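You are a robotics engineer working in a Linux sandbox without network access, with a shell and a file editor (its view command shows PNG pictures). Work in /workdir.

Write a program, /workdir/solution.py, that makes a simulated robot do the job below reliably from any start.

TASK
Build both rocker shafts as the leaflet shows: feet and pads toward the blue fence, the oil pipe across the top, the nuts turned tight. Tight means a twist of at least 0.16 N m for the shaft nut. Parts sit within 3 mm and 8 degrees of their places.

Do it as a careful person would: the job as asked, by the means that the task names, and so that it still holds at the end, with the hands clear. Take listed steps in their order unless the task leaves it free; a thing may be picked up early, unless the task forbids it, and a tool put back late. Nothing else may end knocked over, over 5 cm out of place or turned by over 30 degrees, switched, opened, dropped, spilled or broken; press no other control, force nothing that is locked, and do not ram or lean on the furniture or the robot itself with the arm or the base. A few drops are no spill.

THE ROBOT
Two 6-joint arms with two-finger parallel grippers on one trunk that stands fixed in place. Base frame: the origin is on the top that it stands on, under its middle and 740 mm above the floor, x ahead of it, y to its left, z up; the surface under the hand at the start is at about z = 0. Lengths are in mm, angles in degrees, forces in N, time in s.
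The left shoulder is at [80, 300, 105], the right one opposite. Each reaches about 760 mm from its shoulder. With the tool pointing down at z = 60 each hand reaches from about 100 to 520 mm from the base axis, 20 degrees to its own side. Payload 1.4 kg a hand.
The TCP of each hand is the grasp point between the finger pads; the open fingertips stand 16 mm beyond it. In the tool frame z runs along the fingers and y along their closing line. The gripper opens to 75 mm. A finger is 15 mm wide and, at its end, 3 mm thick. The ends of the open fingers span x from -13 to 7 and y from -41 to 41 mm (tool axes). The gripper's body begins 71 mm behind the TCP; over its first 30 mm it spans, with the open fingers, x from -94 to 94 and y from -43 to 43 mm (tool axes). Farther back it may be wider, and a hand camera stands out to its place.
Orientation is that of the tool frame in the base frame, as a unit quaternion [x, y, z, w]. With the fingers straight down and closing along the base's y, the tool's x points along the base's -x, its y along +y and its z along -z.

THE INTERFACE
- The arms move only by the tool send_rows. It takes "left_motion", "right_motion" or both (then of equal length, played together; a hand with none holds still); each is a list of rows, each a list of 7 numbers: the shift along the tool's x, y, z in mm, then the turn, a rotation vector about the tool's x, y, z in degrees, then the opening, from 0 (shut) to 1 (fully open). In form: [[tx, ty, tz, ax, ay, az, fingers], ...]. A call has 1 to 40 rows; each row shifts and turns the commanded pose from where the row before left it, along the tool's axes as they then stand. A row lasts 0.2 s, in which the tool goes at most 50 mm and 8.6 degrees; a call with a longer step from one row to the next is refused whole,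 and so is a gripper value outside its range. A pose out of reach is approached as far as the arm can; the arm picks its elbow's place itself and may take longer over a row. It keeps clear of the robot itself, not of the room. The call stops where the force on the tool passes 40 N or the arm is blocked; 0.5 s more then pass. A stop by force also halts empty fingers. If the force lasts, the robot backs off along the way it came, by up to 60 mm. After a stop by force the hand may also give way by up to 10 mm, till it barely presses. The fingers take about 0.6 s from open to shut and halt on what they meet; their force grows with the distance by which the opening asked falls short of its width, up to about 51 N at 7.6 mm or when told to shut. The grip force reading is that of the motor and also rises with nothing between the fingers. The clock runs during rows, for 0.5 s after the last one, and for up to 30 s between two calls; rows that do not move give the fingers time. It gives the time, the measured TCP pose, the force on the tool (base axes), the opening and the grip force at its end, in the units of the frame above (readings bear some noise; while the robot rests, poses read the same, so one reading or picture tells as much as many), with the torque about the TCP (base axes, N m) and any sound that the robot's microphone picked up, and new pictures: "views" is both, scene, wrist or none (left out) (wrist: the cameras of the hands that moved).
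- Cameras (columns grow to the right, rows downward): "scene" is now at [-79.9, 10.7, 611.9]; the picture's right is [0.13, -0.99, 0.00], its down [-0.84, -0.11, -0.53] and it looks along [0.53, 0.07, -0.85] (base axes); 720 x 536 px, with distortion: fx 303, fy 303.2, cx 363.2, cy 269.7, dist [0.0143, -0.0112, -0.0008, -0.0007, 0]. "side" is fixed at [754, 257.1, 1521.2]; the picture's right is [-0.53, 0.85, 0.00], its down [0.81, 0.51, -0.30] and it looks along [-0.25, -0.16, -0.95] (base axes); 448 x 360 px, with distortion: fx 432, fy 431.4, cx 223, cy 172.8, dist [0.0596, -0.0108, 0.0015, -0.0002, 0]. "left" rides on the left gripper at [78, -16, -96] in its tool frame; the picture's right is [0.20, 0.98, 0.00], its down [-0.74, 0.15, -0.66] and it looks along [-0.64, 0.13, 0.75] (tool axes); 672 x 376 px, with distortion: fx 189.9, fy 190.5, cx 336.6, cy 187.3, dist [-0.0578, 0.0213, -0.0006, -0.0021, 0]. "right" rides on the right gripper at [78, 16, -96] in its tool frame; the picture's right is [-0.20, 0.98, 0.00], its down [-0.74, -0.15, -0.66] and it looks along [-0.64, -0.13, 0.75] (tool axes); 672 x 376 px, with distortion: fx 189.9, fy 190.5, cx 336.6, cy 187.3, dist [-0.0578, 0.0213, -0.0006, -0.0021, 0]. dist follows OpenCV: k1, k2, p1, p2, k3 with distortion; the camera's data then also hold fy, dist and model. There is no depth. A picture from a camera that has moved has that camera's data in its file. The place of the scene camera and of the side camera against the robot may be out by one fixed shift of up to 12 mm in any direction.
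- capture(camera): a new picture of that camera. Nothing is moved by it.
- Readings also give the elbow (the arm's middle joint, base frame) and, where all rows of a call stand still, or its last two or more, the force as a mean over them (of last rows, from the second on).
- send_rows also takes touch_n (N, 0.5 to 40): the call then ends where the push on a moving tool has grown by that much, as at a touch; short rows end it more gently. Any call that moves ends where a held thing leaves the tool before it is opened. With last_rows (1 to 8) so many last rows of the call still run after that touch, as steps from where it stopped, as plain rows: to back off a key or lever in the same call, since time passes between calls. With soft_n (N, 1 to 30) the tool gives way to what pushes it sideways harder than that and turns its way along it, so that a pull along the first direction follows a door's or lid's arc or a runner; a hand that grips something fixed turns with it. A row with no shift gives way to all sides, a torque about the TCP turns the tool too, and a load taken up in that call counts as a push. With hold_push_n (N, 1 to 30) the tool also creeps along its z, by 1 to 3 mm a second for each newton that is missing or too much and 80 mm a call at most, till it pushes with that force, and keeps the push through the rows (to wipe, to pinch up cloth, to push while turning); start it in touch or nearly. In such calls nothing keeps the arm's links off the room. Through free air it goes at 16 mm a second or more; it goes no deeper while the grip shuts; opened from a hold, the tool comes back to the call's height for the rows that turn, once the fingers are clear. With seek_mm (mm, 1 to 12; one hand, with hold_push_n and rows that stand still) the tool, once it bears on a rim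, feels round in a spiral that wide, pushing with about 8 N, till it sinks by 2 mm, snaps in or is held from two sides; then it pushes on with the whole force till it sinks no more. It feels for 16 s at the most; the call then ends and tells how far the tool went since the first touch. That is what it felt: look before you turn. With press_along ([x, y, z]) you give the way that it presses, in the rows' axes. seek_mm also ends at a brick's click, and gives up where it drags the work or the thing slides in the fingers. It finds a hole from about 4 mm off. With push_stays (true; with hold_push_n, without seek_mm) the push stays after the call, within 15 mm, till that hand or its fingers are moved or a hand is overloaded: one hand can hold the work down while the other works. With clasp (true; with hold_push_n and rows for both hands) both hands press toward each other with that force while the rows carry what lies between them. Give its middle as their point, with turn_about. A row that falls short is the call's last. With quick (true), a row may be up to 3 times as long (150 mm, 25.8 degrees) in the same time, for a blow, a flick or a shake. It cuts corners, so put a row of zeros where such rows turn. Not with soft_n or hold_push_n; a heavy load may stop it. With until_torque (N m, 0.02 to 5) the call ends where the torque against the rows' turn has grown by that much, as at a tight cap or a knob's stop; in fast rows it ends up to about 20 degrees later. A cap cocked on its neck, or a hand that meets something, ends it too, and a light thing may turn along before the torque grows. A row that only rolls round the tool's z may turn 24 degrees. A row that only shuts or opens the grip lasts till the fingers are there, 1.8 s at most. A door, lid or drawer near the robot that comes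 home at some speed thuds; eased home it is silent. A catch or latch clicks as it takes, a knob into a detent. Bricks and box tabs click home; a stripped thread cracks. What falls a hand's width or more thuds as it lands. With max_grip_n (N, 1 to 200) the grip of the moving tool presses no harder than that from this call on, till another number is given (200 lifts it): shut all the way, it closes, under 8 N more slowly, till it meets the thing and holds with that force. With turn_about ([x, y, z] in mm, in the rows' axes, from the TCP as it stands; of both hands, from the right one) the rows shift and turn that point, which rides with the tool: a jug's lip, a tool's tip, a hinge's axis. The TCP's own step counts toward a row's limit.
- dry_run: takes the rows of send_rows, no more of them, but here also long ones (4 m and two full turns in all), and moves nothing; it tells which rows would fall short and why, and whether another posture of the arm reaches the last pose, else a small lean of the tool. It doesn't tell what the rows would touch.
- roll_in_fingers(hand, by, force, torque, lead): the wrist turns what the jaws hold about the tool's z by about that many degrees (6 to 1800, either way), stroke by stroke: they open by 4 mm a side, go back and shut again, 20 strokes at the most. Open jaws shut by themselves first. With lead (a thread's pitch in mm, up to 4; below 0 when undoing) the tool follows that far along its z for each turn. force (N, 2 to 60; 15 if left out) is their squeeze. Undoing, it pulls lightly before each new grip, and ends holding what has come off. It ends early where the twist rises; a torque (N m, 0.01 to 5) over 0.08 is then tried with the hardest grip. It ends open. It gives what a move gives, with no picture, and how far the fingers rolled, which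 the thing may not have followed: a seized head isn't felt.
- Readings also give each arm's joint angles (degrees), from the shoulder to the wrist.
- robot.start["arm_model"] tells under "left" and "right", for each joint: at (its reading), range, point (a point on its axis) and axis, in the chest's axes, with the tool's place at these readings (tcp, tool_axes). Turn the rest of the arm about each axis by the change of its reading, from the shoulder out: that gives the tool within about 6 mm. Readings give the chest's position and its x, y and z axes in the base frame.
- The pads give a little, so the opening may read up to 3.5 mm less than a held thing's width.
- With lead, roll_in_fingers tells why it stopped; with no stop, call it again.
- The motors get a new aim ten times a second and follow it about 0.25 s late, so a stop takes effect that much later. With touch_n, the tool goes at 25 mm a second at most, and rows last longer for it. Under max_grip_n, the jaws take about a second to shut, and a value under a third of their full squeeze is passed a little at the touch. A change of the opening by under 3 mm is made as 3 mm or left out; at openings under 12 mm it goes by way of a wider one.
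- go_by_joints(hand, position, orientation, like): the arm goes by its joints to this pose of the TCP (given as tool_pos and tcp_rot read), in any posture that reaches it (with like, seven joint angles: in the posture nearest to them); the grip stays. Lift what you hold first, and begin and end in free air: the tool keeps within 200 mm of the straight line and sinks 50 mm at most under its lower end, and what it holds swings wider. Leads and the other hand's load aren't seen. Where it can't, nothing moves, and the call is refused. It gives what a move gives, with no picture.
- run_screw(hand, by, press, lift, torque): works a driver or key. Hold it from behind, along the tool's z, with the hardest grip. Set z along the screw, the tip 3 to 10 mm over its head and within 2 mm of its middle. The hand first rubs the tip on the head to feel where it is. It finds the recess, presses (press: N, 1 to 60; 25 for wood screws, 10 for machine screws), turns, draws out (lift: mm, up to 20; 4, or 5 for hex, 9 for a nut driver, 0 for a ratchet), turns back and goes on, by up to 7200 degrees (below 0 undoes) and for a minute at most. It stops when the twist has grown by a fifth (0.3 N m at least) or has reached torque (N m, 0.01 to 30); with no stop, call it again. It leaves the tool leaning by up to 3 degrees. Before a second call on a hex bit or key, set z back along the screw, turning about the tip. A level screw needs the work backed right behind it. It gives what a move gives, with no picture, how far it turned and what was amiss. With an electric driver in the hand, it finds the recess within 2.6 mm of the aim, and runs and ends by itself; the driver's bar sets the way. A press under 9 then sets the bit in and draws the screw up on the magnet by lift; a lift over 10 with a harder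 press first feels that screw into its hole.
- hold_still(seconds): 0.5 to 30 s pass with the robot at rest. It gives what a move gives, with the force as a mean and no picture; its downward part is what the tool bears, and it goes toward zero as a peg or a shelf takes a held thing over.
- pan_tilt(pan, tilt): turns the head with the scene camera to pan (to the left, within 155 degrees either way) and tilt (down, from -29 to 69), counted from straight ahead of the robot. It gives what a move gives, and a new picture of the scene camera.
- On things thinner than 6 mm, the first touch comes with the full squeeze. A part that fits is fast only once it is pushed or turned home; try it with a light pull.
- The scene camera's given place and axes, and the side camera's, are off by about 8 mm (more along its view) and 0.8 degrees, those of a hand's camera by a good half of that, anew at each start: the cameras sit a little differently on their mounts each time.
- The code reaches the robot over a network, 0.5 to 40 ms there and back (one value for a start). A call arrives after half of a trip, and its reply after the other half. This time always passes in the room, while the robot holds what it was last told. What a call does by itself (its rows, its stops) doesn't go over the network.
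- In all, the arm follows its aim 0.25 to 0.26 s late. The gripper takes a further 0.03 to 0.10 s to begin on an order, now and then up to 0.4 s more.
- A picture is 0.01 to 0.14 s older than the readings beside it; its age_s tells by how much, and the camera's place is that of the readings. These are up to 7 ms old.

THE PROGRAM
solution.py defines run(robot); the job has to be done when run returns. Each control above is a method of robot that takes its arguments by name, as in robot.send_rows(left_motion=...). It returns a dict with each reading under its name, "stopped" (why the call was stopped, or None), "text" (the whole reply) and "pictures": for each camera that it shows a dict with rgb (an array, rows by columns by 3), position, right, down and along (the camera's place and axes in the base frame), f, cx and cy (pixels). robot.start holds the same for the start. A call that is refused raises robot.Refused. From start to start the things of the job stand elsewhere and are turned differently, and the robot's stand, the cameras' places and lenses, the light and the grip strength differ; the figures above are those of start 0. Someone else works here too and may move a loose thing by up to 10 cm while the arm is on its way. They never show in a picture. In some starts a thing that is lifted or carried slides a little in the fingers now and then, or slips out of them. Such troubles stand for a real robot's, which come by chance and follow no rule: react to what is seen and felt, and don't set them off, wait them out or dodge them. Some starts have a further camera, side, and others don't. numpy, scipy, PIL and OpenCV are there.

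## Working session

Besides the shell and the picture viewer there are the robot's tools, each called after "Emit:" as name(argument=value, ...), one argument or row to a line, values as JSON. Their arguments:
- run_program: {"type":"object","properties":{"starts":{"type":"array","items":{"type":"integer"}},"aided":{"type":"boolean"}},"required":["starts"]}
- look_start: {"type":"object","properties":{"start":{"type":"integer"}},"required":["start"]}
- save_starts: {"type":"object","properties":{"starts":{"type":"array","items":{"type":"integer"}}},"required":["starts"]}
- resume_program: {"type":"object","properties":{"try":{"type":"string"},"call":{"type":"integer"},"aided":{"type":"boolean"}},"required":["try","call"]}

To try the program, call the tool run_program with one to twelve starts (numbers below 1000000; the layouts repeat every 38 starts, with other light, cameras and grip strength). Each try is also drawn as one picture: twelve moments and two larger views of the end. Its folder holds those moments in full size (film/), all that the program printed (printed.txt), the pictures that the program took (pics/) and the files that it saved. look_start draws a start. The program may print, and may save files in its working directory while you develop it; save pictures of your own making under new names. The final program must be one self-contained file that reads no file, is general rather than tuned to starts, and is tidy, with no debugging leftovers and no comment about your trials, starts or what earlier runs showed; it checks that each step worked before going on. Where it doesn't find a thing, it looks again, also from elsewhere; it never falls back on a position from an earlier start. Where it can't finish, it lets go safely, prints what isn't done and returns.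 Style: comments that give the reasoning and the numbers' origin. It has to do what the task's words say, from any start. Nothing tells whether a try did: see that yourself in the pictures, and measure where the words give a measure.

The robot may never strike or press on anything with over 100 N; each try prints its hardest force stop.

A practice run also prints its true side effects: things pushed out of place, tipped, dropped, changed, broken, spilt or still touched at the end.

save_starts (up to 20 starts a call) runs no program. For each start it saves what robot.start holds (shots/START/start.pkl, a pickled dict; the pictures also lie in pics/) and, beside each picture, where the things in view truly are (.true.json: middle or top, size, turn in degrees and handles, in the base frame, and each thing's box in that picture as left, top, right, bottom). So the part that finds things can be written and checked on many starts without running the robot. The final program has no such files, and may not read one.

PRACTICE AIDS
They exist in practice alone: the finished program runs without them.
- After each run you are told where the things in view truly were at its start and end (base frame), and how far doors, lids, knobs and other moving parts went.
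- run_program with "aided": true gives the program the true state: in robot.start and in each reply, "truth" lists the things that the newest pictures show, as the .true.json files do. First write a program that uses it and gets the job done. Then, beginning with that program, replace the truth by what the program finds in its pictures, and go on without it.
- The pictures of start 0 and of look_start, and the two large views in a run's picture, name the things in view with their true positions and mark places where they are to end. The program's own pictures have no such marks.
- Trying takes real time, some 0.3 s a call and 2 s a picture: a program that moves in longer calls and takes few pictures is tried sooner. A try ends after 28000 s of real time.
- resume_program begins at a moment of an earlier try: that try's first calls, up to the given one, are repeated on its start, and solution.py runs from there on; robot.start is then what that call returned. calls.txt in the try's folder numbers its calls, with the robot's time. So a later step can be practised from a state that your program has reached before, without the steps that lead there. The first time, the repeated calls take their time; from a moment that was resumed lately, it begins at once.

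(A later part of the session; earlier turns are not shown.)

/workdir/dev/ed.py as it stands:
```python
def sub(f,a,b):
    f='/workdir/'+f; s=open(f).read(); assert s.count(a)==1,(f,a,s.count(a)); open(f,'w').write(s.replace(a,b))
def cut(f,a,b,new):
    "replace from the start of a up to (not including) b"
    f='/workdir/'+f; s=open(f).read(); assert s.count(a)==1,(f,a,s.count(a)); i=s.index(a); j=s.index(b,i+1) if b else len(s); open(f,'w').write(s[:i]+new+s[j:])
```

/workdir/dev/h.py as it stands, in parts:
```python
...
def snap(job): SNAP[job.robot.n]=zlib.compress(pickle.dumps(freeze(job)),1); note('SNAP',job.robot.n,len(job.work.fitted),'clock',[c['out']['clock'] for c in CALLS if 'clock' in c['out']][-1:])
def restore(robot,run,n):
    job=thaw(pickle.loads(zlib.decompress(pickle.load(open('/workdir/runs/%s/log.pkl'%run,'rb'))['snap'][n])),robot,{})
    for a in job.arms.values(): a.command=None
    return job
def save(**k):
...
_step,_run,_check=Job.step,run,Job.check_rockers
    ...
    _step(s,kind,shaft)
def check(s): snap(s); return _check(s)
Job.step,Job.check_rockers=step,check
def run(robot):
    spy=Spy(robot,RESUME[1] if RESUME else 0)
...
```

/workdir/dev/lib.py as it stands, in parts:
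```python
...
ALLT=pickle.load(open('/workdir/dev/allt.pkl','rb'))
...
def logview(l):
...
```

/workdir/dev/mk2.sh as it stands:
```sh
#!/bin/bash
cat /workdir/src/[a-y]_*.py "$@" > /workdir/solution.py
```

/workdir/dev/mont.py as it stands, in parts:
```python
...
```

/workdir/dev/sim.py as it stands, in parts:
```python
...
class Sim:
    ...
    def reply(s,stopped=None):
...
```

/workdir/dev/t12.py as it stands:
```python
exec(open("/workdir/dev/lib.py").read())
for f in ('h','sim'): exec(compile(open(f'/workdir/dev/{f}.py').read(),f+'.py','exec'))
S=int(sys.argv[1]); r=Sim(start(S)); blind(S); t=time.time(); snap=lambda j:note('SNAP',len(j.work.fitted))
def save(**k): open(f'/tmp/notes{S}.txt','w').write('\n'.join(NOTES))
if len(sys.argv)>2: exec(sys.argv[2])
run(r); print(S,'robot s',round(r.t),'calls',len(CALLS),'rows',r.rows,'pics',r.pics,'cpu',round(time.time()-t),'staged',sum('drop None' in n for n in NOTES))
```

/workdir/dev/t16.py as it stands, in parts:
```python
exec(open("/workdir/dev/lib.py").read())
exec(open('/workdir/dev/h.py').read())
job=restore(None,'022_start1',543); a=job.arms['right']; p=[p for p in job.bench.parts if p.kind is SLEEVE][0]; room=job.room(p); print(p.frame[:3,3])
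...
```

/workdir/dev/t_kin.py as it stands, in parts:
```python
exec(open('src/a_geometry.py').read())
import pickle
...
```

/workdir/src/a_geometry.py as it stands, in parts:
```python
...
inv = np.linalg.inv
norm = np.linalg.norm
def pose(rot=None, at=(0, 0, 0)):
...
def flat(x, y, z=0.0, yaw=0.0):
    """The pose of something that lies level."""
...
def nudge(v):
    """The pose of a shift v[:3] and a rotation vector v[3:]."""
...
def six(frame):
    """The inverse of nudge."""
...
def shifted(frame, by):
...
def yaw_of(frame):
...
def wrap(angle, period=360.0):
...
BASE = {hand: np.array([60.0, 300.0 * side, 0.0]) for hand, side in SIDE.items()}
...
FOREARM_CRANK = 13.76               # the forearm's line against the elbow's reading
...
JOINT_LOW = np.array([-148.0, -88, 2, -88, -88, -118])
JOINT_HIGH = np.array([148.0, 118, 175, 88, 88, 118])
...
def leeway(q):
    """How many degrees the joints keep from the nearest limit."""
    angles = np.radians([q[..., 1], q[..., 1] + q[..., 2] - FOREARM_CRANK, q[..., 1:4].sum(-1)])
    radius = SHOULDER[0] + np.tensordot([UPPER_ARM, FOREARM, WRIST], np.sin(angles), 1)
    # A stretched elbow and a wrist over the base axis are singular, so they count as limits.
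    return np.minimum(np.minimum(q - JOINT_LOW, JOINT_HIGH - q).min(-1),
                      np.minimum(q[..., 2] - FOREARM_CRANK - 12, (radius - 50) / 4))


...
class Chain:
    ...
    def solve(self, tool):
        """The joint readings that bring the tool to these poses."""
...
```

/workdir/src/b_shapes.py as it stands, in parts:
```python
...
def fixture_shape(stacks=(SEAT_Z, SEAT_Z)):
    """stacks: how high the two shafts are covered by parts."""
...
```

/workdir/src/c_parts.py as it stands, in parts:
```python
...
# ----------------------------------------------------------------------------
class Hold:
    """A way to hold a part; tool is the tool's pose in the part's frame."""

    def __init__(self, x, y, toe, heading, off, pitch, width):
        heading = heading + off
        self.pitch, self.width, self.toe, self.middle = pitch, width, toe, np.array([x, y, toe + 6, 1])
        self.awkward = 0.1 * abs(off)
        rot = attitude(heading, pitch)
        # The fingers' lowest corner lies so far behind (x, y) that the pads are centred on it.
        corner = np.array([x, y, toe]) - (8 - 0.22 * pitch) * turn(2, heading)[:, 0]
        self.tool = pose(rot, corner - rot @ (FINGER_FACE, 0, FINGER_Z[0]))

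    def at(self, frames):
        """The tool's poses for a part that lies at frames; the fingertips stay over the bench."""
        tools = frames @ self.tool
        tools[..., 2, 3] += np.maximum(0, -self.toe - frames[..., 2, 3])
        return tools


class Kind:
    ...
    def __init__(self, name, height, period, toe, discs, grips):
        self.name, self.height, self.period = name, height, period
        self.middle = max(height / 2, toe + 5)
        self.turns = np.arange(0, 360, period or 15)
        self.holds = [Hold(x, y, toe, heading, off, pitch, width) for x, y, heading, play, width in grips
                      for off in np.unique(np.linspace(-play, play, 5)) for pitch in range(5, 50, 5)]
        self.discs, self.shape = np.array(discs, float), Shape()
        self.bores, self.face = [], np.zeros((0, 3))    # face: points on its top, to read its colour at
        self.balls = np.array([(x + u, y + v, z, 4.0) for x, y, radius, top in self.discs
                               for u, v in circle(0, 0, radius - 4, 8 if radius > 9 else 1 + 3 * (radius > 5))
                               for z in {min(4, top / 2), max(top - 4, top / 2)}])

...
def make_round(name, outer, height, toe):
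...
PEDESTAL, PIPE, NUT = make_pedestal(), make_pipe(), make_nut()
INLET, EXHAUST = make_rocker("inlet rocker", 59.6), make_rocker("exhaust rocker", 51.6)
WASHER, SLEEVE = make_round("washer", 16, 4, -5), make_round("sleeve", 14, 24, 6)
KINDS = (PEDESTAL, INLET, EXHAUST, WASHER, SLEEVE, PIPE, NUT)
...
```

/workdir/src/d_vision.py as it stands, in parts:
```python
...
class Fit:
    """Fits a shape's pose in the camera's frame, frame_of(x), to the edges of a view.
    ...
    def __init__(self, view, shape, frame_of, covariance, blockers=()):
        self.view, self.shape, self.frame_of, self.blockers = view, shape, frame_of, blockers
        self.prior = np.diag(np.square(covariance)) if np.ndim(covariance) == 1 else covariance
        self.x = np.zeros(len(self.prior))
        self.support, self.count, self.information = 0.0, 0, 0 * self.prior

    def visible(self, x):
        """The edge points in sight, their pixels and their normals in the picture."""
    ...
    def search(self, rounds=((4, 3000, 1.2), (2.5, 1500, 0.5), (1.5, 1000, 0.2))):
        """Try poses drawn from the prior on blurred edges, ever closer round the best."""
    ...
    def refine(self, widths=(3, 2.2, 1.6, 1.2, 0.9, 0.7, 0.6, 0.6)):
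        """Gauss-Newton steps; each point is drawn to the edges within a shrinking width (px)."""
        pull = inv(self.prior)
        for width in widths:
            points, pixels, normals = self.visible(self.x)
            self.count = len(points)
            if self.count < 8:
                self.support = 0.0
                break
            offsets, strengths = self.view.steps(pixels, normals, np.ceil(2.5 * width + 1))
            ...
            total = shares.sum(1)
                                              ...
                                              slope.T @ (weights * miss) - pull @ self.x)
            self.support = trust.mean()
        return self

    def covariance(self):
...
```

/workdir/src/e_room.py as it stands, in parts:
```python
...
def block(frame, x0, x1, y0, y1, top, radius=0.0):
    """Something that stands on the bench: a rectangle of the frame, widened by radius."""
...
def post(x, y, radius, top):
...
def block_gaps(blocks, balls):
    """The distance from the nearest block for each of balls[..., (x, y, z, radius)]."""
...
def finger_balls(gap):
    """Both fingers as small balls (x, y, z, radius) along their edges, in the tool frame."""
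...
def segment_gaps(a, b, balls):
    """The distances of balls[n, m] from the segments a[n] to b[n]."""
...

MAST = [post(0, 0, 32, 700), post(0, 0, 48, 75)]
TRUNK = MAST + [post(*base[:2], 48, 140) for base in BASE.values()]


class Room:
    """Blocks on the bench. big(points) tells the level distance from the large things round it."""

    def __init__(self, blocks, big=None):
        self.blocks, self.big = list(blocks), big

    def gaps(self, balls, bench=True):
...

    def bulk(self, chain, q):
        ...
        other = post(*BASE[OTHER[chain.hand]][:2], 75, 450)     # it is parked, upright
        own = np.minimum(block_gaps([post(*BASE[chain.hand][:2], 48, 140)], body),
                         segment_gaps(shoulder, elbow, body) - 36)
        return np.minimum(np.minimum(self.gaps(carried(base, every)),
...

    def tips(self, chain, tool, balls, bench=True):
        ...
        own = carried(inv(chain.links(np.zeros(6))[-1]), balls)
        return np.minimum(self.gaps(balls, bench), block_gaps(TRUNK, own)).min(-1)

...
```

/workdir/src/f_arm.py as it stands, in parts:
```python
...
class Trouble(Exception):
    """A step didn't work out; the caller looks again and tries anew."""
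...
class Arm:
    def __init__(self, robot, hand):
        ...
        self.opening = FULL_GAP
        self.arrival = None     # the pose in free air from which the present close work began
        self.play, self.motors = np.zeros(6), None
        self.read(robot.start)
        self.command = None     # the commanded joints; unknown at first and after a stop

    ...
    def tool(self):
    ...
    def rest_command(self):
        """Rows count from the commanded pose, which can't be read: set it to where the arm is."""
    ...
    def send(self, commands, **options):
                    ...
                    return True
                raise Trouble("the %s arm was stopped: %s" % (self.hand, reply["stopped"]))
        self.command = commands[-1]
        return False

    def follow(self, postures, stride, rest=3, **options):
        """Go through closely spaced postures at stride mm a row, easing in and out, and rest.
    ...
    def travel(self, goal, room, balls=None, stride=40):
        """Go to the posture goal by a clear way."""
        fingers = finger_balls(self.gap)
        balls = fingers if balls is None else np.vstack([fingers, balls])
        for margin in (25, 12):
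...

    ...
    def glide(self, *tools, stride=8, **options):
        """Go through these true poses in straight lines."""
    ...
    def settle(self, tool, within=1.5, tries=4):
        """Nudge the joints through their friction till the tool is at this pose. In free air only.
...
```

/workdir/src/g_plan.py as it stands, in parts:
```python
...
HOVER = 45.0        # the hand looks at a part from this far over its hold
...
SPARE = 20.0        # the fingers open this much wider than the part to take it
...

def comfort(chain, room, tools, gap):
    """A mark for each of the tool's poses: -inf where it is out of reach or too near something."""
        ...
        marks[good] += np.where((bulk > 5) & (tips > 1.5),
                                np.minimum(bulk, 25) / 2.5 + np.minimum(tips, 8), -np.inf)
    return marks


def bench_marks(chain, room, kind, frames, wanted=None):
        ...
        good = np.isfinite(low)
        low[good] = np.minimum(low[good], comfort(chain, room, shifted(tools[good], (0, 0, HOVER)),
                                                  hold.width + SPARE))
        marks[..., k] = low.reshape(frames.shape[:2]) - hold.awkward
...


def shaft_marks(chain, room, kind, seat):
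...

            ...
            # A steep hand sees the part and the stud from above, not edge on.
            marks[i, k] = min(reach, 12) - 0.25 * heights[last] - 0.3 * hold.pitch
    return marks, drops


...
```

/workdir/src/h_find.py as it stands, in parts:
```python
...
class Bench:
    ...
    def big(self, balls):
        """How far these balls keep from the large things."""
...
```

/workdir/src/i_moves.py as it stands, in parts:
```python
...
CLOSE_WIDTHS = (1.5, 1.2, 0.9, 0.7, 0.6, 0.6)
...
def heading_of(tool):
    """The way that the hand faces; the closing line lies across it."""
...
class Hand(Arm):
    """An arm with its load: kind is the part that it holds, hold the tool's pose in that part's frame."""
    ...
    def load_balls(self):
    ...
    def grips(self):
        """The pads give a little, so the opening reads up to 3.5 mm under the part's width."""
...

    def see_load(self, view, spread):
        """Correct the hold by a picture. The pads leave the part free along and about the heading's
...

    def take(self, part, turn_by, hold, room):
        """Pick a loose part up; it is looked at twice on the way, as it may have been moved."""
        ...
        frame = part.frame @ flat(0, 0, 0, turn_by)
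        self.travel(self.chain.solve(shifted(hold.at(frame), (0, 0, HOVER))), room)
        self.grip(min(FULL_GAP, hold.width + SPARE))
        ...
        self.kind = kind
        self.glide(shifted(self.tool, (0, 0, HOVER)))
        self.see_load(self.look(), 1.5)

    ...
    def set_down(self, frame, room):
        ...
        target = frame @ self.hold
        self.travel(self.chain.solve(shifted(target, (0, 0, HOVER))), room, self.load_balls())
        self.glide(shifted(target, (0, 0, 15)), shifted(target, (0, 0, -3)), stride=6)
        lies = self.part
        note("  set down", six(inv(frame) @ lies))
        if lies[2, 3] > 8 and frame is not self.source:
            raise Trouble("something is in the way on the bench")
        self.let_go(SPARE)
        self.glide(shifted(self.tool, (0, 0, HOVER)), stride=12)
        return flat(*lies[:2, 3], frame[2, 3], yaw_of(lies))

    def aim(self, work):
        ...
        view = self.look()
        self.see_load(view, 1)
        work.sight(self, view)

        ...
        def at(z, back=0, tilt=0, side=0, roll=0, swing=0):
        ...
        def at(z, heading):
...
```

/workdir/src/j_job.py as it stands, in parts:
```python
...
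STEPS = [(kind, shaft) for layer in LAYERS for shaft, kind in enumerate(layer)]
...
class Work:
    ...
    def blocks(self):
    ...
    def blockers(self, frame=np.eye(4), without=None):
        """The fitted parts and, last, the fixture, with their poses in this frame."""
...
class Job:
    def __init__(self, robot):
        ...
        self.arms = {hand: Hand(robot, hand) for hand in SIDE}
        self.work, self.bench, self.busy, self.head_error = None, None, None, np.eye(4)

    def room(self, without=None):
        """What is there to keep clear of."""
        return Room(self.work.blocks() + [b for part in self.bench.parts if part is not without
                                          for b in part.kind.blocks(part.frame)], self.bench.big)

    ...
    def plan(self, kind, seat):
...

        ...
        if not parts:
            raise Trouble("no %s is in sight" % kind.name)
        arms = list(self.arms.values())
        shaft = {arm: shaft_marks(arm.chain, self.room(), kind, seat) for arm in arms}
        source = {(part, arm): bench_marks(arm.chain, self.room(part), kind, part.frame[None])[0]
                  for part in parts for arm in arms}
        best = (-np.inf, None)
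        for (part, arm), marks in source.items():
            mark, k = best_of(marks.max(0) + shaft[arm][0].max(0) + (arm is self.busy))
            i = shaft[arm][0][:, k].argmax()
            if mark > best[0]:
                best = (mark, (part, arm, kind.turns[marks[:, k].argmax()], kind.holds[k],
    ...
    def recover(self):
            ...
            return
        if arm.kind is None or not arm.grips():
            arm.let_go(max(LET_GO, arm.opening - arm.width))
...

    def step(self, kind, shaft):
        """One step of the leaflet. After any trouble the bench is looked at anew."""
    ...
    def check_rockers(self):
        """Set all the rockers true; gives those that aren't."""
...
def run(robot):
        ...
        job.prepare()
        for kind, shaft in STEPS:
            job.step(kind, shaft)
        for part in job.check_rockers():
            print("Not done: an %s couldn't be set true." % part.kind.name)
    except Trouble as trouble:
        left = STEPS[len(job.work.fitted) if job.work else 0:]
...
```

```bash
cd /workdir/dev; export OMP_NUM_THREADS=1; python - <<'E'
from ed import *
sub('src/a_geometry.py','''    # A stretched elbow and a wrist over the base axis are singular, so they count as limits.
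    return np.minimum(np.minimum(q - JOINT_LOW, JOINT_HIGH - q).min(-1),
                      np.minimum(q[..., 2] - FOREARM_CRANK - 12, (radius - 50) / 4))''',
'''    # A stretched elbow and a wrist over the base axis are singular, so they count as limits. So does
    # the fold of elbow and wrist from which dry_run tells that the arm would meet itself.
    return np.min([np.minimum(q - JOINT_LOW, JOINT_HIGH - q).min(-1), q[..., 2] - FOREARM_CRANK - 12,
                   (radius - 50) / 4, 167 - q[..., 2] - q[..., 3] / 2], 0)''')
sub('src/e_room.py','''MAST = [post(0, 0, 32, 700), post(0, 0, 48, 75)]
TRUNK = MAST + [post(*base[:2], 48, 140) for base in BASE.values()]
''','''MAST = [post(0, 0, 35, 700), post(0, 0, 50, 75)]
TRUNK = MAST + [post(*base[:2], 48, 140) for base in BASE.values()]
# The robot won't let a hand come as near to its own base as it could; these bounds are dry_run's.
KEEP_OUT = {hand: [post(*base[:2], 64, 140), block(pose(at=base), -25, 25, -85, 85, 70, 15)]
            for hand, base in BASE.items()}
''')
sub('src/e_room.py','''        own = np.minimum(block_gaps([post(*BASE[chain.hand][:2], 48, 140)], body),
                         segment_gaps(shoulder, elbow, body) - 36)''','''        own = np.minimum(block_gaps(KEEP_OUT[chain.hand], body), segment_gaps(shoulder, elbow, body) - 50)''')
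sub('src/e_room.py','''block_gaps(TRUNK, own)).min(-1)''','''block_gaps(TRUNK + KEEP_OUT[chain.hand], own)).min(-1)''')
sub('src/f_arm.py','''                raise Trouble("the %s arm was stopped: %s" % (self.hand, reply["stopped"]))
''','''                raise Trouble("the %s arm was stopped: %s" % (self.hand, reply["stopped"]))
            if "out of reach" in reply["text"]:
                self.rest_command()
                raise Trouble("the %s arm fell short" % self.hand)
''')
sub('src/d_vision.py','''            self.support = trust.mean()
        return self
''','''            self.support, self.matches = trust.mean(), (pixels, trust)
        return self

    def evidence(self):
        """About how many pixels of edge the pose explains, less those that it wrongly expects."""
        pixels, trust = self.matches
        crowd = np.exp(-0.5 * (norm(pixels[:, None] - pixels, axis=2) / 1.2) ** 2).sum(1)
        return ((trust - 0.4) / crowd).sum()
''')
sub('src/d_vision.py','''        self.support, self.count, self.information = 0.0, 0, 0 * self.prior
''','''        self.support, self.count, self.information = 0.0, 0, 0 * self.prior
        self.matches = (np.zeros((0, 2)), np.zeros(0))
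''')
E
cat > t17.py <<'E'
from lib import *
K={k.name:k for k in KINDS}; rng=np.random.default_rng(0); R=[]
for run in range(4):
    D=pickle.load(open(f'../runs/022_start{run}/log.pkl','rb')); Fx=D['fixture']
    for i,l in enumerate(D['log']):
        if 'load' not in l['tag']: continue
        kind=K[l['kind']]; v=logview(l); mount=l['mount']; tool=l['frame']@inv(mount); l['pic'].pop('rgb')
        def fits(hold):
            middle=flat(0,0,kind.middle,heading_of(hold)); camera=inv(hold@mount); bl=[(fixture_shape(),inv(tool@inv(hold))@Fx)]
            return [Fit(v,kind.shape,lambda x:camera@middle@nudge(x)@inv(middle),w,bl).search(r).refine(CLOSE_WIDTHS) for w,r in (([1,.3,1.5,.3,1.5,2],((1.5,1000,.8),)),([4,.4,4,.8,8,5],((2.5,3000,1.0),(1.5,1500,.3))))]
        a,b=fits(l['hold']); good=inv(mount@a.frame_of(a.x))
        mid=flat(0,0,kind.middle,heading_of(good)); d=np.array([rng.normal()*3,0,rng.choice([-4,-2.5,3]),0,rng.normal()*5,0])
        c,e=fits(mid@nudge(d)@inv(mid)@good)
        err=lambda f:six(inv(mid)@good@mount@f.frame_of(f.x)@mid)[[0,2,4]]
        if abs(err(b)[2])>5 or np.abs(err(e)*[1,1,.3]).max()>1.5 or i%6==0: print(run,i,kind.name[:3],'%.2f %.1f | wide %.2f %.1f'%(a.support,a.evidence(),b.support,b.evidence()),err(b).round(1),'|| slid',d[[0,2,4]].round(),'%.2f %.1f'%(c.support,c.evidence()),err(c).round(1),'%.2f %.1f'%(e.support,e.evidence()),err(e).round(1))
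        R.append((a.evidence(),b.evidence(),c.evidence(),e.evidence()))
print(len(R))
E
python t17.py | cut -c1-170
```

```text
0 40 ped 0.75 15.1 | wide 0.75 15.5 [ 0.8 -0.2 -0.3] || slid [-1. -4. -6.] 0.62 6.4 [1.4 7.5 6.9] 0.79 5.3 [ 2.1  9.3 11.2]
0 42 ped 0.72 14.2 | wide 0.74 14.9 [-1.1  0.3 -0. ] || slid [1. 3. 5.] 0.72 14.2 [-0.5 -0.1 -1.6] 0.74 15.0 [-1.1  0.3 -0.1]
0 46 was 0.79 11.8 | wide 0.80 12.1 [ 1.9 -0.5 -0.1] || slid [-0. -4. -3.] 0.78 10.6 [0.  0.2 1.6] 0.81 12.3 [ 1.6 -0.4 -0. ]
0 48 was 0.87 11.8 | wide 0.86 11.5 [-0.1  0.  -0.2] || slid [ 0. -2. -5.] 0.85 10.7 [-0.7  0.1  1.8] 0.77 6.5 [-2.8 -1.9 11.2]
0 52 was 0.84 14.7 | wide 0.80 13.7 [ 0.7 -0.7  1.2] || slid [-1.  3.  1.] 0.88 16.4 [ 2.  -0.9 -1. ] 0.82 14.7 [ 3.1 -1.9  0.8]
0 53 was 0.84 15.0 | wide 0.87 16.2 [ 1.2 -1.   1.7] || slid [-3.  3. -1.] 0.87 16.3 [ 3.1 -2.   1.2] 0.87 16.4 [ 3.  -2.   1.8]
0 54 was 0.87 13.3 | wide 0.87 13.5 [ 0.9 -0.4 -0.5] || slid [ 2. -2.  1.] 0.85 12.8 [-1.6  0.9 -0.2] 0.87 13.3 [-0.4  0.2 -0.1]
0 60 inl 0.70 18.0 | wide 0.71 18.3 [-0.9  0.3  0.1] || slid [-4. -4.  7.] 0.66 15.9 [ 1.6  0.6 -4.6] 0.69 18.8 [-0.7  0.4 -1.2]
0 66 exh 0.70 18.4 | wide 0.70 18.3 [-0.9  0.5  0.1] || slid [ 5. -4.  7.] 0.54 9.1 [-5.7  2.5 -1.3] 0.70 19.1 [-1.7  0.8  0.5]
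0 71 sle 0.86 14.9 | wide 0.86 14.8 [-0.2  0.1  0.4] || slid [ 2. -4. -6.] 0.84 13.2 [-1.9  0.6  2.8] 0.78 4.3 [ 0.8  2.6 15.8]
0 72 sle 0.79 12.6 | wide 0.80 12.6 [-0.7  0.3  0.2] || slid [1. 3. 3.] 0.79 12.7 [-0.7  0.2 -2.1] 0.80 12.5 [-1.   0.4 -0.2]
0 78 sle 0.78 12.1 | wide 0.78 12.0 [-0.8  0.3  0.3] || slid [-1. -4.  2.] 0.78 12.1 [ 0.4 -0.  -1.2] 0.78 11.8 [-1.3  0.7  1.4]
0 82 inl 0.72 14.4 | wide 0.74 9.1 [ 1.6 -2.2 11.8] || slid [-1.  3.  7.] 0.70 14.3 [ 1.7 -1.1 -2.6] 0.71 8.4 [ 1.9 -1.   8.6]
0 85 inl 0.72 21.4 | wide 0.73 21.8 [-0.1  0.  -0.1] || slid [  2.  -4. -11.] 0.55 5.6 [-0.1  7.5 15.9] 0.65 9.3 [-1.1  8.  17.3]
1 26 ped 0.62 9.7 | wide 0.66 4.9 [-0.4 -1.7 10.7] || slid [ 0.  3. 10.] 0.41 0.1 [ 0.9 -0.1 -7. ] 0.60 8.8 [-0.2  0.   0.9]
1 27 ped 0.67 11.3 | wide 0.72 5.7 [ 0.2 -1.9  9.7] || slid [ 1. -4. -2.] 0.65 10.5 [-0.8  0.3  0.7] 0.70 5.4 [-0.4 -1.8  9.7]
1 38 was 0.85 12.5 | wide 0.85 12.6 [ 0.7 -0.2  0.7] || slid [-2.  3.  1.] 0.85 13.0 [ 2.5 -0.7 -0. ] 0.85 12.5 [ 2.6 -0.8  0.5]
1 40 was 0.85 10.8 | wide 0.84 6.7 [-2.7 -1.9 10.2] || slid [-4.  3. -7.] 0.82 8.2 [ 3.7 -3.   7.7] 0.86 6.3 [ 2.9 -3.8 12.6]
1 41 was 0.87 6.0 | wide 0.87 6.0 [ 0.4 -0.   0.2] || slid [ 2. -4. -1.] 0.86 5.4 [-1.5  0.1  0.5] 0.88 5.7 [-1.5 -0.   0. ]
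1 42 was 0.86 6.0 | wide 0.86 5.7 [ 0.6 -0.   0.1] || slid [-3.  3.  4.] 0.83 6.3 [ 3.3  0.1 -2. ] 0.87 5.9 [ 3.9 -0.1 -0. ]
1 43 was 0.87 5.9 | wide 0.87 5.9 [ 0.6 -0.  -0.2] || slid [-4.  3.  3.] 0.87 6.3 [ 4.  -0.  -1.3] 0.87 5.9 [ 4.5 -0.1 -0.4]
1 44 was 0.87 5.8 | wide 0.88 6.2 [ 0.6 -0.  -0.2] || slid [-7. -4.  2.] 0.83 6.5 [ 6.6  0.9 -4. ] 0.87 5.9 [ 6.7 -0.  -0.9]
1 45 was 0.87 5.8 | wide 0.87 5.8 [ 0.7 -0.  -0.2] || slid [-2. -4. -0.] 0.87 5.8 [ 1.8  0.1 -0.1] 0.87 5.9 [ 2.4 -0.  -0.2]
1 56 was 0.81 11.2 | wide 0.81 10.6 [ 0.7 -0.4  1.1] || slid [-2. -2.  4.] 0.80 11.6 [ 2.2 -0.2 -1.3] 0.82 11.3 [ 3.2 -0.9  0.8]
1 57 was 0.86 9.9 | wide 0.88 6.2 [-0.8 -2.4 10.6] || slid [3. 3. 6.] 0.78 8.9 [-1.8  0.6 -3. ] 0.89 6.2 [-1.8 -2.2 10.7]
1 58 was 0.90 6.3 | wide 0.90 6.3 [ 0.3 -0.   0. ] || slid [ 2. -4.  0.] 0.90 6.2 [-2.4  0.1 -0.1] 0.90 6.1 [-2.  0.  0.]
1 59 was 0.89 6.0 | wide 0.89 6.1 [ 0.2 -0.  -0.2] || slid [-4. -2. -1.] 0.89 6.1 [ 4.3 -0.   0.1] 0.88 6.0 [ 4.7 -0.  -0.2]
1 60 was 0.90 6.3 | wide 0.90 6.3 [ 0.1  0.  -0.2] || slid [-2. -4.  1.] 0.90 6.3 [ 2.3  0.1 -0.5] 0.90 6.3 [ 2.3  0.  -0.5]
1 62 was 0.90 6.2 | wide 0.90 6.3 [ 0.2  0.  -0.1] || slid [-3. -4.  1.] 0.88 6.4 [ 3.   0.2 -1.1] 0.90 6.3 [ 3.2 -0.  -0.2]
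1 77 was 0.86 10.8 | wide 0.80 7.1 [-1.3 -1.7  7.7] || slid [  3.   3. -12.] 0.82 5.7 [-4.  -2.2 12.7] 0.84 5.7 [-5.1 -2.  13. ]
1 78 was 0.88 5.9 | wide 0.88 5.9 [-0.3 -0.   0.2] || slid [4. 3. 2.] 0.88 6.0 [-3.6  0.  -1. ] 0.88 5.8 [-3.5  0.  -0.3]
1 82 was 0.88 5.6 | wide 0.88 5.7 [-0.   0.   0.1] || slid [ 3. -4.  0.] 0.85 5.1 [-3.3  0.4  0. ] 0.87 5.6 [-3.2  0.1 -0.1]
1 91 was 0.79 11.0 | wide 0.80 10.9 [ 0.5 -0.2  0.5] || slid [-3. -2. -3.] 0.79 10.8 [ 2.2 -0.5  1.2] 0.81 6.0 [ 0.8 -3.6 14. ]
1 93 was 0.85 10.3 | wide 0.79 6.4 [-2.3 -1.7  9.3] || slid [-0.  3. -6.] 0.57 3.9 [-0.5 -5.2  4.9] 0.83 5.5 [-1.2 -2.7 12.4]
1 97 was 0.82 14.6 | wide 0.84 14.9 [ 0.9 -0.6  0.9] || slid [-7. -2. -1.] 0.77 12.9 [ 6.  -2.3  0.2] 0.85 15.5 [ 3.5 -1.8 -0.3]
1 98 was 0.85 15.3 | wide 0.85 15.4 [ 1.  -0.8  1.4] || slid [-2.  3. -1.] 0.86 15.3 [ 1.9 -1.4  1.8] 0.86 15.5 [ 2.3 -1.5  1.6]
1 99 was 0.87 13.1 | wide 0.88 13.5 [ 0.4 -0.  -1.3] || slid [ 5. -2.  0.] 0.87 12.2 [-4.9  2.4 -0.1] 0.88 13.4 [-2.   1.1 -0.7]
1 108 inl 0.60 11.9 | wide 0.61 12.5 [-1.   0.4  0.1] || slid [ 2. -2. -7.] 0.57 9.5 [-1.9  0.2  2.7] 0.61 12.2 [-1.4  0.5  0.3]
1 115 exh 0.75 16.1 | wide 0.75 11.3 [-1.9 -2.2  9.5] || slid [-1. -4. -5.] 0.72 13.7 [0.2 0.2 2.2] 0.62 6.0 [-0.5 -2.1 11.4]
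1 116 exh 0.74 15.7 | wide 0.68 7.8 [ 0.1 -1.9 10.4] || slid [ 2.  3. -1.] 0.73 15.7 [-1.8 -0.   0.8] 0.68 7.3 [-1.6 -1.5 10.4]
1 117 exh 0.69 12.4 | wide 0.70 12.7 [-0.5  0.1 -0.1] || slid [-1. -2. -2.] 0.69 11.9 [ 0.6 -0.   0.6] 0.62 7.0 [-1.2 -2.4  8. ]
1 121 sle 0.81 13.5 | wide 0.83 14.0 [-1.1  0.5  1.7] || slid [ 4. -2.  2.] 0.81 13.3 [-3.4  1.7  0.3] 0.83 13.6 [-1.9  0.9  2. ]
1 123 sle 0.78 11.6 | wide 0.77 11.2 [-1.5  0.7  0.9] || slid [ 3. -4. -0.] 0.76 10.9 [-3.4  1.6  1. ] 0.76 10.8 [-3.1  1.5  1.9]
2 32 ped 0.67 11.9 | wide 0.66 4.9 [ 2.4 -3.1 14.8] || slid [ 2. -2. 14.] 0.51 4.9 [ -3.4   4.2 -12.7] 0.67 11.8 [ 0.9 -0.3 -0.1]
2 33 ped 0.66 11.6 | wide 0.61 3.8 [ 0.9 -2.6 13.6] || slid [-1. -2.  1.] 0.65 11.2 [ 1.  -0.2 -0.1] 0.63 4.4 [ 0.9 -2.5 13.6]
2 34 ped 0.65 11.2 | wide 0.66 5.8 [ 0.3 -2.6 13.2] || slid [-4.  3.  7.] 0.61 9.5 [ 3.9 -0.9 -3.1] 0.66 11.1 [ 0.1 -0.   0. ]
2 46 was 0.40 -0.0 | wide 0.48 3.3 [ 1.7 -4.5 -4.3] || slid [ 0.  3. 12.] 0.44 2.0 [  0.6  -3.2 -10.6] 0.50 3.8 [ 5.2 -5.8 -5.9]
2 70 was 0.80 8.4 | wide 0.82 6.0 [-1.5 -1.6  9.3] || slid [-2. -2. -1.] 0.78 5.4 [2.4 0.5 2.5] 0.79 6.2 [ 2.2 -1.6 11.8]
2 71 was 0.79 7.3 | wide 0.84 6.6 [-2.2 -1.4  7. ] || slid [ 2.  3. -0.] 0.77 7.1 [-1.7 -0.2  0.3] 0.81 6.4 [-3.4 -1.4  6.9]
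2 72 was 0.79 6.8 | wide 0.80 5.2 [-1.1 -1.4  5.4] || slid [-2. -4. 15.] 0.51 3.1 [  0.8   1.6 -15. ] 0.81 8.1 [-0.1  0.2 -1.5]
2 90 was 0.80 13.7 | wide 0.82 14.2 [ 1.8 -0.8  0.3] || slid [ -0.  -4. -10.] 0.81 11.3 [-0.5 -0.7  9.6] 0.82 14.2 [ 1.5 -0.7  0.7]
2 91 was 0.77 12.5 | wide 0.77 12.5 [ 1.6 -0.7  0.3] || slid [-2. -4. -3.] 0.76 11.8 [ 1.3 -0.3  1.5] 0.78 12.6 [ 1.9 -0.8  0.3]
2 96 inl 0.76 25.9 | wide 0.76 25.9 [ 0.1 -0.2 -0.2] || slid [-0.  3. -5.] 0.76 25.4 [ 0.1 -0.2  0.4] 0.76 25.9 [ 0.2 -0.3 -0.2]
2 106 exh 0.70 18.4 | wide 0.69 18.4 [0.  0.  0.1] || slid [ 4. -2. -2.] 0.65 16.1 [-3.6  1.6  1.7] 0.67 17.7 [-1.5  0.7  1. ]
2 112 sle 0.83 14.9 | wide 0.83 14.9 [-0.6  0.3  0.7] || slid [ 8. -2. -6.] 0.68 8.7 [-6.9  3.3  4.3] 0.83 14.9 [-1.6  0.9  1.2]
2 117 sle 0.83 13.5 | wide 0.83 13.1 [-1.4  0.5  1.7] || slid [3. 3. 4.] 0.81 13.0 [-1.9  0.5 -2. ] 0.84 13.3 [-1.7  0.6  1.6]
2 119 sle 0.72 9.1 | wide 0.71 8.7 [-2.   0.7  1.4] || slid [ 0.  3. 12.] 0.54 4.5 [ 0.3 -0.5 -9.2] 0.72 9.3 [-1.5  0.5  0.1]
2 126 inl 0.71 20.7 | wide 0.70 20.3 [ 0.1 -0.1 -0.1] || slid [-3.  3. -0.] 0.68 18.5 [ 2.9 -1.2 -0.3] 0.70 20.3 [ 0.3 -0.1 -0.3]
2 132 exh 0.74 22.8 | wide 0.73 22.5 [ 0.3 -0.2 -0.5] || slid [8. 3. 5.] 0.35 -4.7 [-7.2 -0.9 -5.2] 0.72 21.9 [-0.4  0.1 -0.6]
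3 30 ped 0.67 11.4 | wide 0.67 11.5 [-0.2  0.1  0.5] || slid [ -1.  -2. -15.] 0.59 7.5 [ 0.  -0.9 14.2] 0.61 2.9 [ 1.5 -4.8 24.4]
115
```

```bash
cd /workdir/dev; export OMP_NUM_THREADS=1; python - <<'E'
from ed import *
cut('src/i_moves.py','    def see_load(self','    def take(self','''    def see_load(self, view, spread, blockers=()):
        """Correct the hold by a picture. The pads leave the part free along and about the heading's
        level and upright axes only, and a loose fit would lock on the wrong rim; hence the spreads."""
        middle = flat(0, 0, self.kind.middle, heading_of(self.hold))

        def fit_from(sunk, tilt, spread):
            camera = inv(self.hold @ self.mount) @ middle @ nudge((0, 0, -sunk, 0, tilt, 0))
            return Fit(view, self.kind.shape, lambda x: camera @ nudge(x) @ inv(middle),
                       np.multiply(spread, [1, 0.3, 1.5, 0.3, 1.5, 2]), blockers)

        fit = fit_from(0, 0, spread).search(((1.5, 1000, 0.8),)).refine(CLOSE_WIDTHS)
        # It may have slid in the fingers; that has to be plain to be believed.
        slid = max((fit_from(sunk, tilt, 1.5).refine(CLOSE_WIDTHS[:3]) for sunk in (-2.5, 0, 2.5, 5, 8)
                    for tilt in (-20, -10, 0, 10, 20)), key=Fit.evidence).refine(CLOSE_WIDTHS[2:])
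        note("  load", fit.x, fit.support, fit.evidence(), "slid", six(inv(fit.frame_of(fit.x) @ middle) @ slid.frame_of(slid.x) @ middle), slid.support, slid.evidence(), fit=fit)
        if slid.evidence() > 1.2 * fit.evidence() + 1.5:
            fit = slid
        if fit.support < 0.45:
            raise Trouble("the %s doesn't sit in the fingers as it should" % self.kind.name)
        self.hold = inv(self.mount @ fit.frame_of(fit.x))

''')
sub('src/i_moves.py','self.see_load(view, 1)','self.see_load(view, 1, work.blockers(self.part))')
E
cat > t17.py <<'E'
from lib import *
K={k.name:k for k in KINDS}; rng=np.random.default_rng(0); R=[]; N=[]
def note(*a,**k): N.append(a)
import lib; lib.note=note
for run in range(4):
    D=pickle.load(open(f'../runs/022_start{run}/log.pkl','rb')); Fx=D['fixture']; last=None
    for i,l in enumerate(D['log']):
        if 'load' not in l['tag']: continue
        kind=K[l['kind']]; v=logview(l); mount=l['mount']; tool=l['frame']@inv(mount); l['pic'].pop('rgb')
        if 'fixture' not in l['tag']: last=l['hold']
        def go(hold):
            a=Hand.__new__(Hand); a.kind,a.hold,a.mount=kind,hold,mount
            try: a.see_load(v,1,[(fixture_shape(),inv(tool@inv(hold))@Fx)])
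            except Trouble: pass
            return a.hold,N[-1]
        t=time.time(); good,n=go(l['hold']); t=time.time()-t
        mid=flat(0,0,kind.middle,heading_of(good)); d=np.array([rng.normal()*1.5,0,rng.choice([-6,-4,-2.5]),0,rng.normal()*8,0])
        h,m=go(mid@nudge(d)@inv(mid)@good); err=six(inv(mid)@good@inv(h)@mid)[[0,2,4]]
        sw=n[7]>1.2*n[3]+1.5; bad=np.abs(err*[.5,1,.3]).max()>1.5; R.append((sw,bad,t))
        if sw or bad: print(run,i,kind.name[:3],'%.2f %.1f | %.1f'%(n[2],n[3],n[7]),n[5][[0,2,4]].round(1) if sw else '','|| slid',d[[0,2,4]].round(),'%.1f %.1f'%(m[3],m[7]),err.round(1))
print(np.mean(R,0),len(R))
E
python t17.py | cut -c1-170
```

```text
1 27 ped 0.67 11.3 | 9.8  || slid [ 0. -6. -3.] 3.8 10.0 [-1.3  1.9 -8. ]
1 41 was 0.87 6.0 | 10.6 [  0.4   3.6 -15.8] || slid [ 1. -6. -1.] 10.8 11.2 [-1.3  0.5  1.1]
1 42 was 0.86 6.0 | 7.4  || slid [-2. -2.  7.] 8.2 11.1 [ 1.5  1.6 -6.9]
1 43 was 0.87 5.9 | 10.1 [  0.6   3.3 -15.4] || slid [-2. -2.  5.] 10.0 10.6 [ 1.8  0.4 -3.1]
1 44 was 0.87 5.8 | 10.7 [  0.4   3.3 -14.8] || slid [-3. -6.  3.] 6.7 11.3 [ 3.8 -1.1  0.3]
1 45 was 0.87 5.8 | 10.9 [  0.5   3.3 -14.6] || slid [-1. -6. -1.] 6.4 11.0 [ 1.4  1.2 -6.3]
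1 57 was 0.86 9.9 | 6.7  || slid [ 1. -2.  9.] 8.8 9.8 [-1.3  1.4 -6.1]
1 58 was 0.90 6.3 | 8.0  || slid [ 1. -6.  1.] 3.4 10.1 [ -0.4   3.5 -15.1]
1 59 was 0.89 6.0 | 9.2 [  0.5   3.1 -15.1] || slid [-2. -4. -1.] 10.0 9.9 [ 1.7 -0.2  1.3]
1 60 was 0.90 6.3 | 6.3  || slid [-1. -6.  1.] 4.6 9.8 [  1.5   3.6 -16. ]
1 61 was 0.89 6.0 | 6.2  || slid [ 0. -6. -5.] 4.9 10.6 [  0.2   3.2 -13.6]
1 62 was 0.90 6.2 | 7.6  || slid [-2. -6.  2.] 4.7 10.3 [  2.    3.7 -16.5]
1 75 was 0.83 12.7 | 12.5  || slid [ 1. -4. 11.] 9.4 12.7 [-1.2  2.4 -9. ]
1 78 was 0.88 5.9 | 5.5  || slid [ 2. -2.  3.] 7.0 10.2 [ -1.7   2.9 -11.9]
1 79 was 0.87 5.6 | 6.7  || slid [ 1. -6.  3.] 4.2 10.2 [ -0.4   3.1 -12.3]
1 80 was 0.88 5.7 | 7.4  || slid [  0.  -2. -15.] 5.2 7.0 [ 0.1  2.1 13.8]
1 81 was 0.88 5.9 | 10.5 [  0.5   3.4 -15.9] || slid [-0. -4. -6.] 9.2 6.8 [-0.1 -0.4  5.1]
1 82 was 0.88 5.6 | 10.5 [  0.5   3.6 -16. ] || slid [ 2. -6.  1.] 10.2 8.3 [-2.3  1.3 -1.3]
1 93 was 0.85 10.3 | 10.4  || slid [-0. -2. -9.] 4.6 6.9 [-0.2 -1.3  9.3]
1 99 was 0.87 13.1 | 13.3  || slid [ 3. -4.  1.] 12.6 12.7 [-2.8  1.6 -0.6]
1 107 inl 0.62 13.8 | 13.9  || slid [ 1. -6.  3.] 11.3 14.5 [-1.5  1.6 -1.4]
2 46 was 0.40 -0.0 | 4.7 [  0.9  -5.4 -18.9] || slid [ 0. -2. 18.] -1.9 4.0 [ 0.1 -0.2  1. ]
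2 70 was 0.80 8.4 | 7.8  || slid [-1. -4. -2.] 5.4 8.6 [ 1.4  1.  -6.6]
2 92 was 0.76 9.3 | 7.7  || slid [ 2. -2.  8.] 8.8 9.2 [-2.   2.1 -6.5]
[0.07 0.17 0.09] 115
```

```bash
cd /workdir/dev; export OMP_NUM_THREADS=1; python - <<'E'
from ed import *
# holds
sub('src/c_parts.py','''for off in np.unique(np.linspace(-play, play, 5)) for pitch in range(5, 50, 5)]''','''for off in np.unique(np.linspace(-play, play, 5)) for pitch in PITCHES]''')
sub('src/c_parts.py','''class Hold:
''','''PITCHES = (*range(5, 50, 5), 48)    # beyond that the camera would touch the bench


class Hold:
''')
sub('src/c_parts.py','make_round("washer", 16, 4, -5)','make_round("washer", 16, 4, -4)')
# shunned poses
sub('src/e_room.py','''    """Blocks on the bench. big(points) tells the level distance from the large things round it."""

    def __init__(self, blocks, big=None):
        self.blocks, self.big = list(blocks), big
''','''    """Blocks on the bench. big(balls) tells the distance from the large things round it, and
    setbacks are the (hand, pose) pairs from which something has gone wrong."""

    def __init__(self, blocks, big=None, setbacks=()):
        self.blocks, self.big, self.setbacks = list(blocks), big, setbacks

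    def dislike(self, chain, tools):
        """What is taken off the mark of poses within about 30 mm and 20 degrees of a setback."""
        offs = [six(inv(tool) @ tools) / (30, 30, 30, 20, 20, 20)
                for hand, tool in self.setbacks if hand == chain.hand]
        return sum(8 * np.exp(-(off ** 2).sum(-1)) for off in offs)
''')
sub('src/g_plan.py','''                                np.minimum(bulk, 25) / 2.5 + np.minimum(tips, 8), -np.inf)
''','''                                np.minimum(bulk, 25) / 2.5 + np.minimum(tips, 8), -np.inf)
        marks[good] -= room.dislike(chain, tools[good])
''')
sub('src/g_plan.py','''marks[i, k] = min(reach, 12) - 0.25 * heights[last] - 0.3 * hold.pitch''','''marks[i, k] = (min(reach, 12) - 0.25 * heights[last] - 0.3 * hold.pitch
                           - room.dislike(chain, tools[0]))''')
sub('src/g_plan.py','''def comfort(chain''','''def hover(tools):
    """Over these poses, and a little toward the hand: that keeps far ones within reach."""
    return shifted(tools, (0, 0, HOVER) - 15 * tools[..., :3, 2] * (1, 1, 0))


def comfort(chain''')
sub('src/g_plan.py','''comfort(chain, room, shifted(tools[good], (0, 0, HOVER)),
                                                  hold.width + SPARE))''','''comfort(chain, room, hover(tools[good]), hold.width + SPARE))''')
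sub('src/i_moves.py','self.chain.solve(shifted(hold.at(frame), (0, 0, HOVER)))','self.chain.solve(hover(hold.at(frame)))')
sub('src/i_moves.py','''        self.glide(shifted(self.tool, (0, 0, HOVER)))
        self.see_load''','''        self.glide(shifted(self.tool, (0, 0, 20)), hover(self.tool))
        self.see_load''')
sub('src/i_moves.py','''        self.travel(self.chain.solve(shifted(target, (0, 0, HOVER))), room, self.load_balls())
        self.glide(shifted(target, (0, 0, 15)), shifted(target, (0, 0, -3)), stride=6)
''','''        self.travel(self.chain.solve(hover(target)), room, self.load_balls())
        self.glide(shifted(target, (0, 0, 24)), shifted(target, (0, 0, 7)))
        if frame[2, 3] > 0:     # the rack's ridges are only 10 mm wide
            self.settle(shifted(target, (0, 0, 5)), 1.0)
        self.glide(shifted(target, (0, 0, -3)), stride=5)
''')
sub('src/i_moves.py','''        if lies[2, 3] > 8 and frame is not self.source:''','''        if lies[2, 3] > frame[2, 3] + 8 and frame is not self.source:''')
sub('src/i_moves.py','''        self.glide(shifted(self.tool, (0, 0, HOVER)), stride=12)
        return flat''','''        self.glide(shifted(self.tool, (0, 0, 24)), hover(self.tool), stride=12)
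        return flat''')
sub('src/f_arm.py','''        self.arrival = None     # the pose in free air from which the present close work began
''','''        self.arrival = None     # the pose in free air from which the present close work began
        self.bound_for = None   # the posture for which it last set out
''')
sub('src/f_arm.py','''        fingers = finger_balls(self.gap)
''','''        fingers, self.bound_for = finger_balls(self.gap), goal
''')
sub('src/j_job.py','''self.work, self.bench, self.busy, self.head_error = None, None, None, np.eye(4)
''','''self.work, self.bench, self.busy, self.head_error = None, None, None, np.eye(4)
        self.setbacks = []
''')
sub('src/j_job.py','''for b in part.kind.blocks(part.frame)], self.bench.big)''','''for b in part.kind.blocks(part.frame)], self.bench.big, self.setbacks)''')
sub('src/j_job.py','''        if arm.kind is None or not arm.grips():''','''        if arm.bound_for is not None:
            self.setbacks.append((arm.hand, arm.chain.tool(arm.bound_for)))
        if arm.kind is None or not arm.grips():''')
sub('src/j_job.py','''            raise Trouble("no %s is in sight" % kind.name)
''','''            raise Trouble("no %s is in sight" % kind.name)
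        parts = [part for part in parts if part.trust >= min(1, max(other.trust for other in parts))]
''')
sub('src/j_job.py','''        best = (-np.inf, None)
        for (part, arm), marks in source.items():
''','''        best = (-np.inf, None)
        for (part, arm), marks in source.items():
            if part.frame[2, 3] > 0:    # the rack runs along the fence; closing aslant would pinch it
                marks[np.abs(wrap(kind.turns + yaw_of(inv(seat) @ part.frame), 90)) > 18] = -np.inf
''')
sub('src/j_job.py','''        for kind, shaft in STEPS:
            job.step(kind, shaft)
''','''        for kind, shaft in STEPS:
            if (kind, shaft) == (NUT, 0):
                job.check_rockers()     # while nothing clamps them
            job.step(kind, shaft)
''')
sub('dev/h.py','''def check(s): snap(s); return _check(s)''','''def check(s):
    if s.asked<len(s.work.fitted): return []
    snap(s); return _check(s)''')
sub('dev/h.py','''    for a in job.arms.values(): a.command=None
''','''    for a in job.arms.values(): a.command=None; a.bound_for=None
    vars(job).setdefault('setbacks',[])
''')
E
cat > all.sh <<'E'
#!/bin/bash
cd /workdir/dev; export OMP_NUM_THREADS=1
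echo "$@" | tr ' ' '\n' | xargs -P 2 -I{} sh -c 'python t12.py {} > /tmp/sim{}.txt 2>&1'
E
chmod +x all.sh; time ./all.sh 1 3; cat /tmp/sim1.txt /tmp/sim3.txt
```

```text
Trying again, as no inlet rocker can be reached.
Trying again, as no inlet rocker can be reached.
Trying again, as no inlet rocker can be reached.
Trying again, as no inlet rocker can be reached.
Trying again, as no inlet rocker can be reached.
Trying again, as no inlet rocker can be reached.
Trying again, as no inlet rocker can be reached.
Stopped, as the inlet rocker couldn't be fitted. Not fitted: inlet rocker, exhaust rocker, washer, washer, pedestal, pedestal, pipe, nut, nut.
1 robot s 634 calls 281 rows 2508 pics 64 cpu 40 staged 2
A nut is tight, at 0.50 N m.
A nut is tight, at 0.50 N m.
3 robot s 1343 calls 580 rows 5199 pics 132 cpu 56 staged 4
real	0m56.662s
user	1m36.525s
sys	0m0.421s
```

```bash
cd /workdir/dev; export OMP_NUM_THREADS=1; ./mk2.sh h.py e15.py; cat e15.py; grep "plan\|chosen" /tmp/notes1.txt | sed -n 1,30p | cut -c1-130; python - <<'E'
from lib import *
print([(t['name'],t['centre'],t['yaw']) for t in ALLT[1] if 'rock' in t['name']])
E
```

```text
  27 p5   plan pedestal direct 17.84 ideal 18.98
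  27 p5     chosen 17.84 left [ 343.8 -232.7] pitch 35 heading 90.00 to [361.5 117.3] -90.32 drop 34.10
  47 p5   plan pedestal direct 17.98 ideal 18.48
  47 p5     chosen 17.98 right [ 598.8 -270.2] pitch 30 heading 95.00 to [360.8 -12.7] -90.32 drop 38.10
  66 p5   plan washer direct 21.98 ideal 22.48
  66 p5     chosen 21.98 right [ 450. -189.] pitch 40 heading -0.00 to [361.5 117.3] 29.68 drop 16.10
  82 p5   plan washer direct 22.25 ideal 21.58
  82 p5     chosen 22.25 right [ 450. -127.] pitch 25 heading -0.00 to [360.8 -12.7] 14.68 drop 32.10
  98 p5   plan inlet rocker direct -inf ideal 20.48
  98 p5     chosen 11.27 left [264.7 415.9] pitch 5 heading 180.00 to [409.7 340.7] -65.78 drop None
 112 p5   plan inlet rocker direct 18.98 ideal 20.48
 112 p5     chosen 18.98 left [409.8 340.6] pitch 35 heading 25.00 to [361.5 117.3] -90.32 drop 24.10
 129 p5   plan exhaust rocker direct -inf ideal 22.98
 129 p5     chosen 12.93 right [124.5  78.8] pitch 10 heading -0.00 to [ 306.4 -158.1] -40.45 drop None
 144 p5   plan exhaust rocker direct 20.48 ideal 22.98
 144 p5     chosen 20.48 right [ 306.4 -158. ] pitch 40 heading 155.00 to [360.8 -12.7] -90.32 drop 8.10
 160 p5   plan sleeve direct 29.50 ideal 29.50
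 160 p5     chosen 29.50 left [ 117. -102.] pitch 25 heading -0.00 to [361.5 117.3] -15.32 drop 0.00
 179 p5   plan sleeve direct 23.58 ideal 28.00
 179 p5     chosen 23.58 right [ 659. -108.] pitch 40 heading -0.00 to [360.8 -12.7] -0.32 drop 0.00
 199 p5   plan inlet rocker direct -inf ideal 28.00
 216 p10  plan inlet rocker direct -inf ideal 28.00
 229 p15  plan inlet rocker direct -inf ideal 28.00
 242 p20  plan inlet rocker direct -inf ideal 28.00
 255 p25  plan inlet rocker direct -inf ideal 28.00
 268 p30  plan inlet rocker direct -inf ideal 28.00
 281 p35  plan inlet rocker direct -inf ideal 28.00
[('inlet rocker', [271.0, 421.0, 8.0], -134.0), ('inlet rocker', [526.0, 52.0, 8.0], 22.0), ('exhaust rocker', [126.0, 75.0, 8.0], 126.0), ('exhaust rocker', [290.0, 287.0, 8.0], 167.0)]
```

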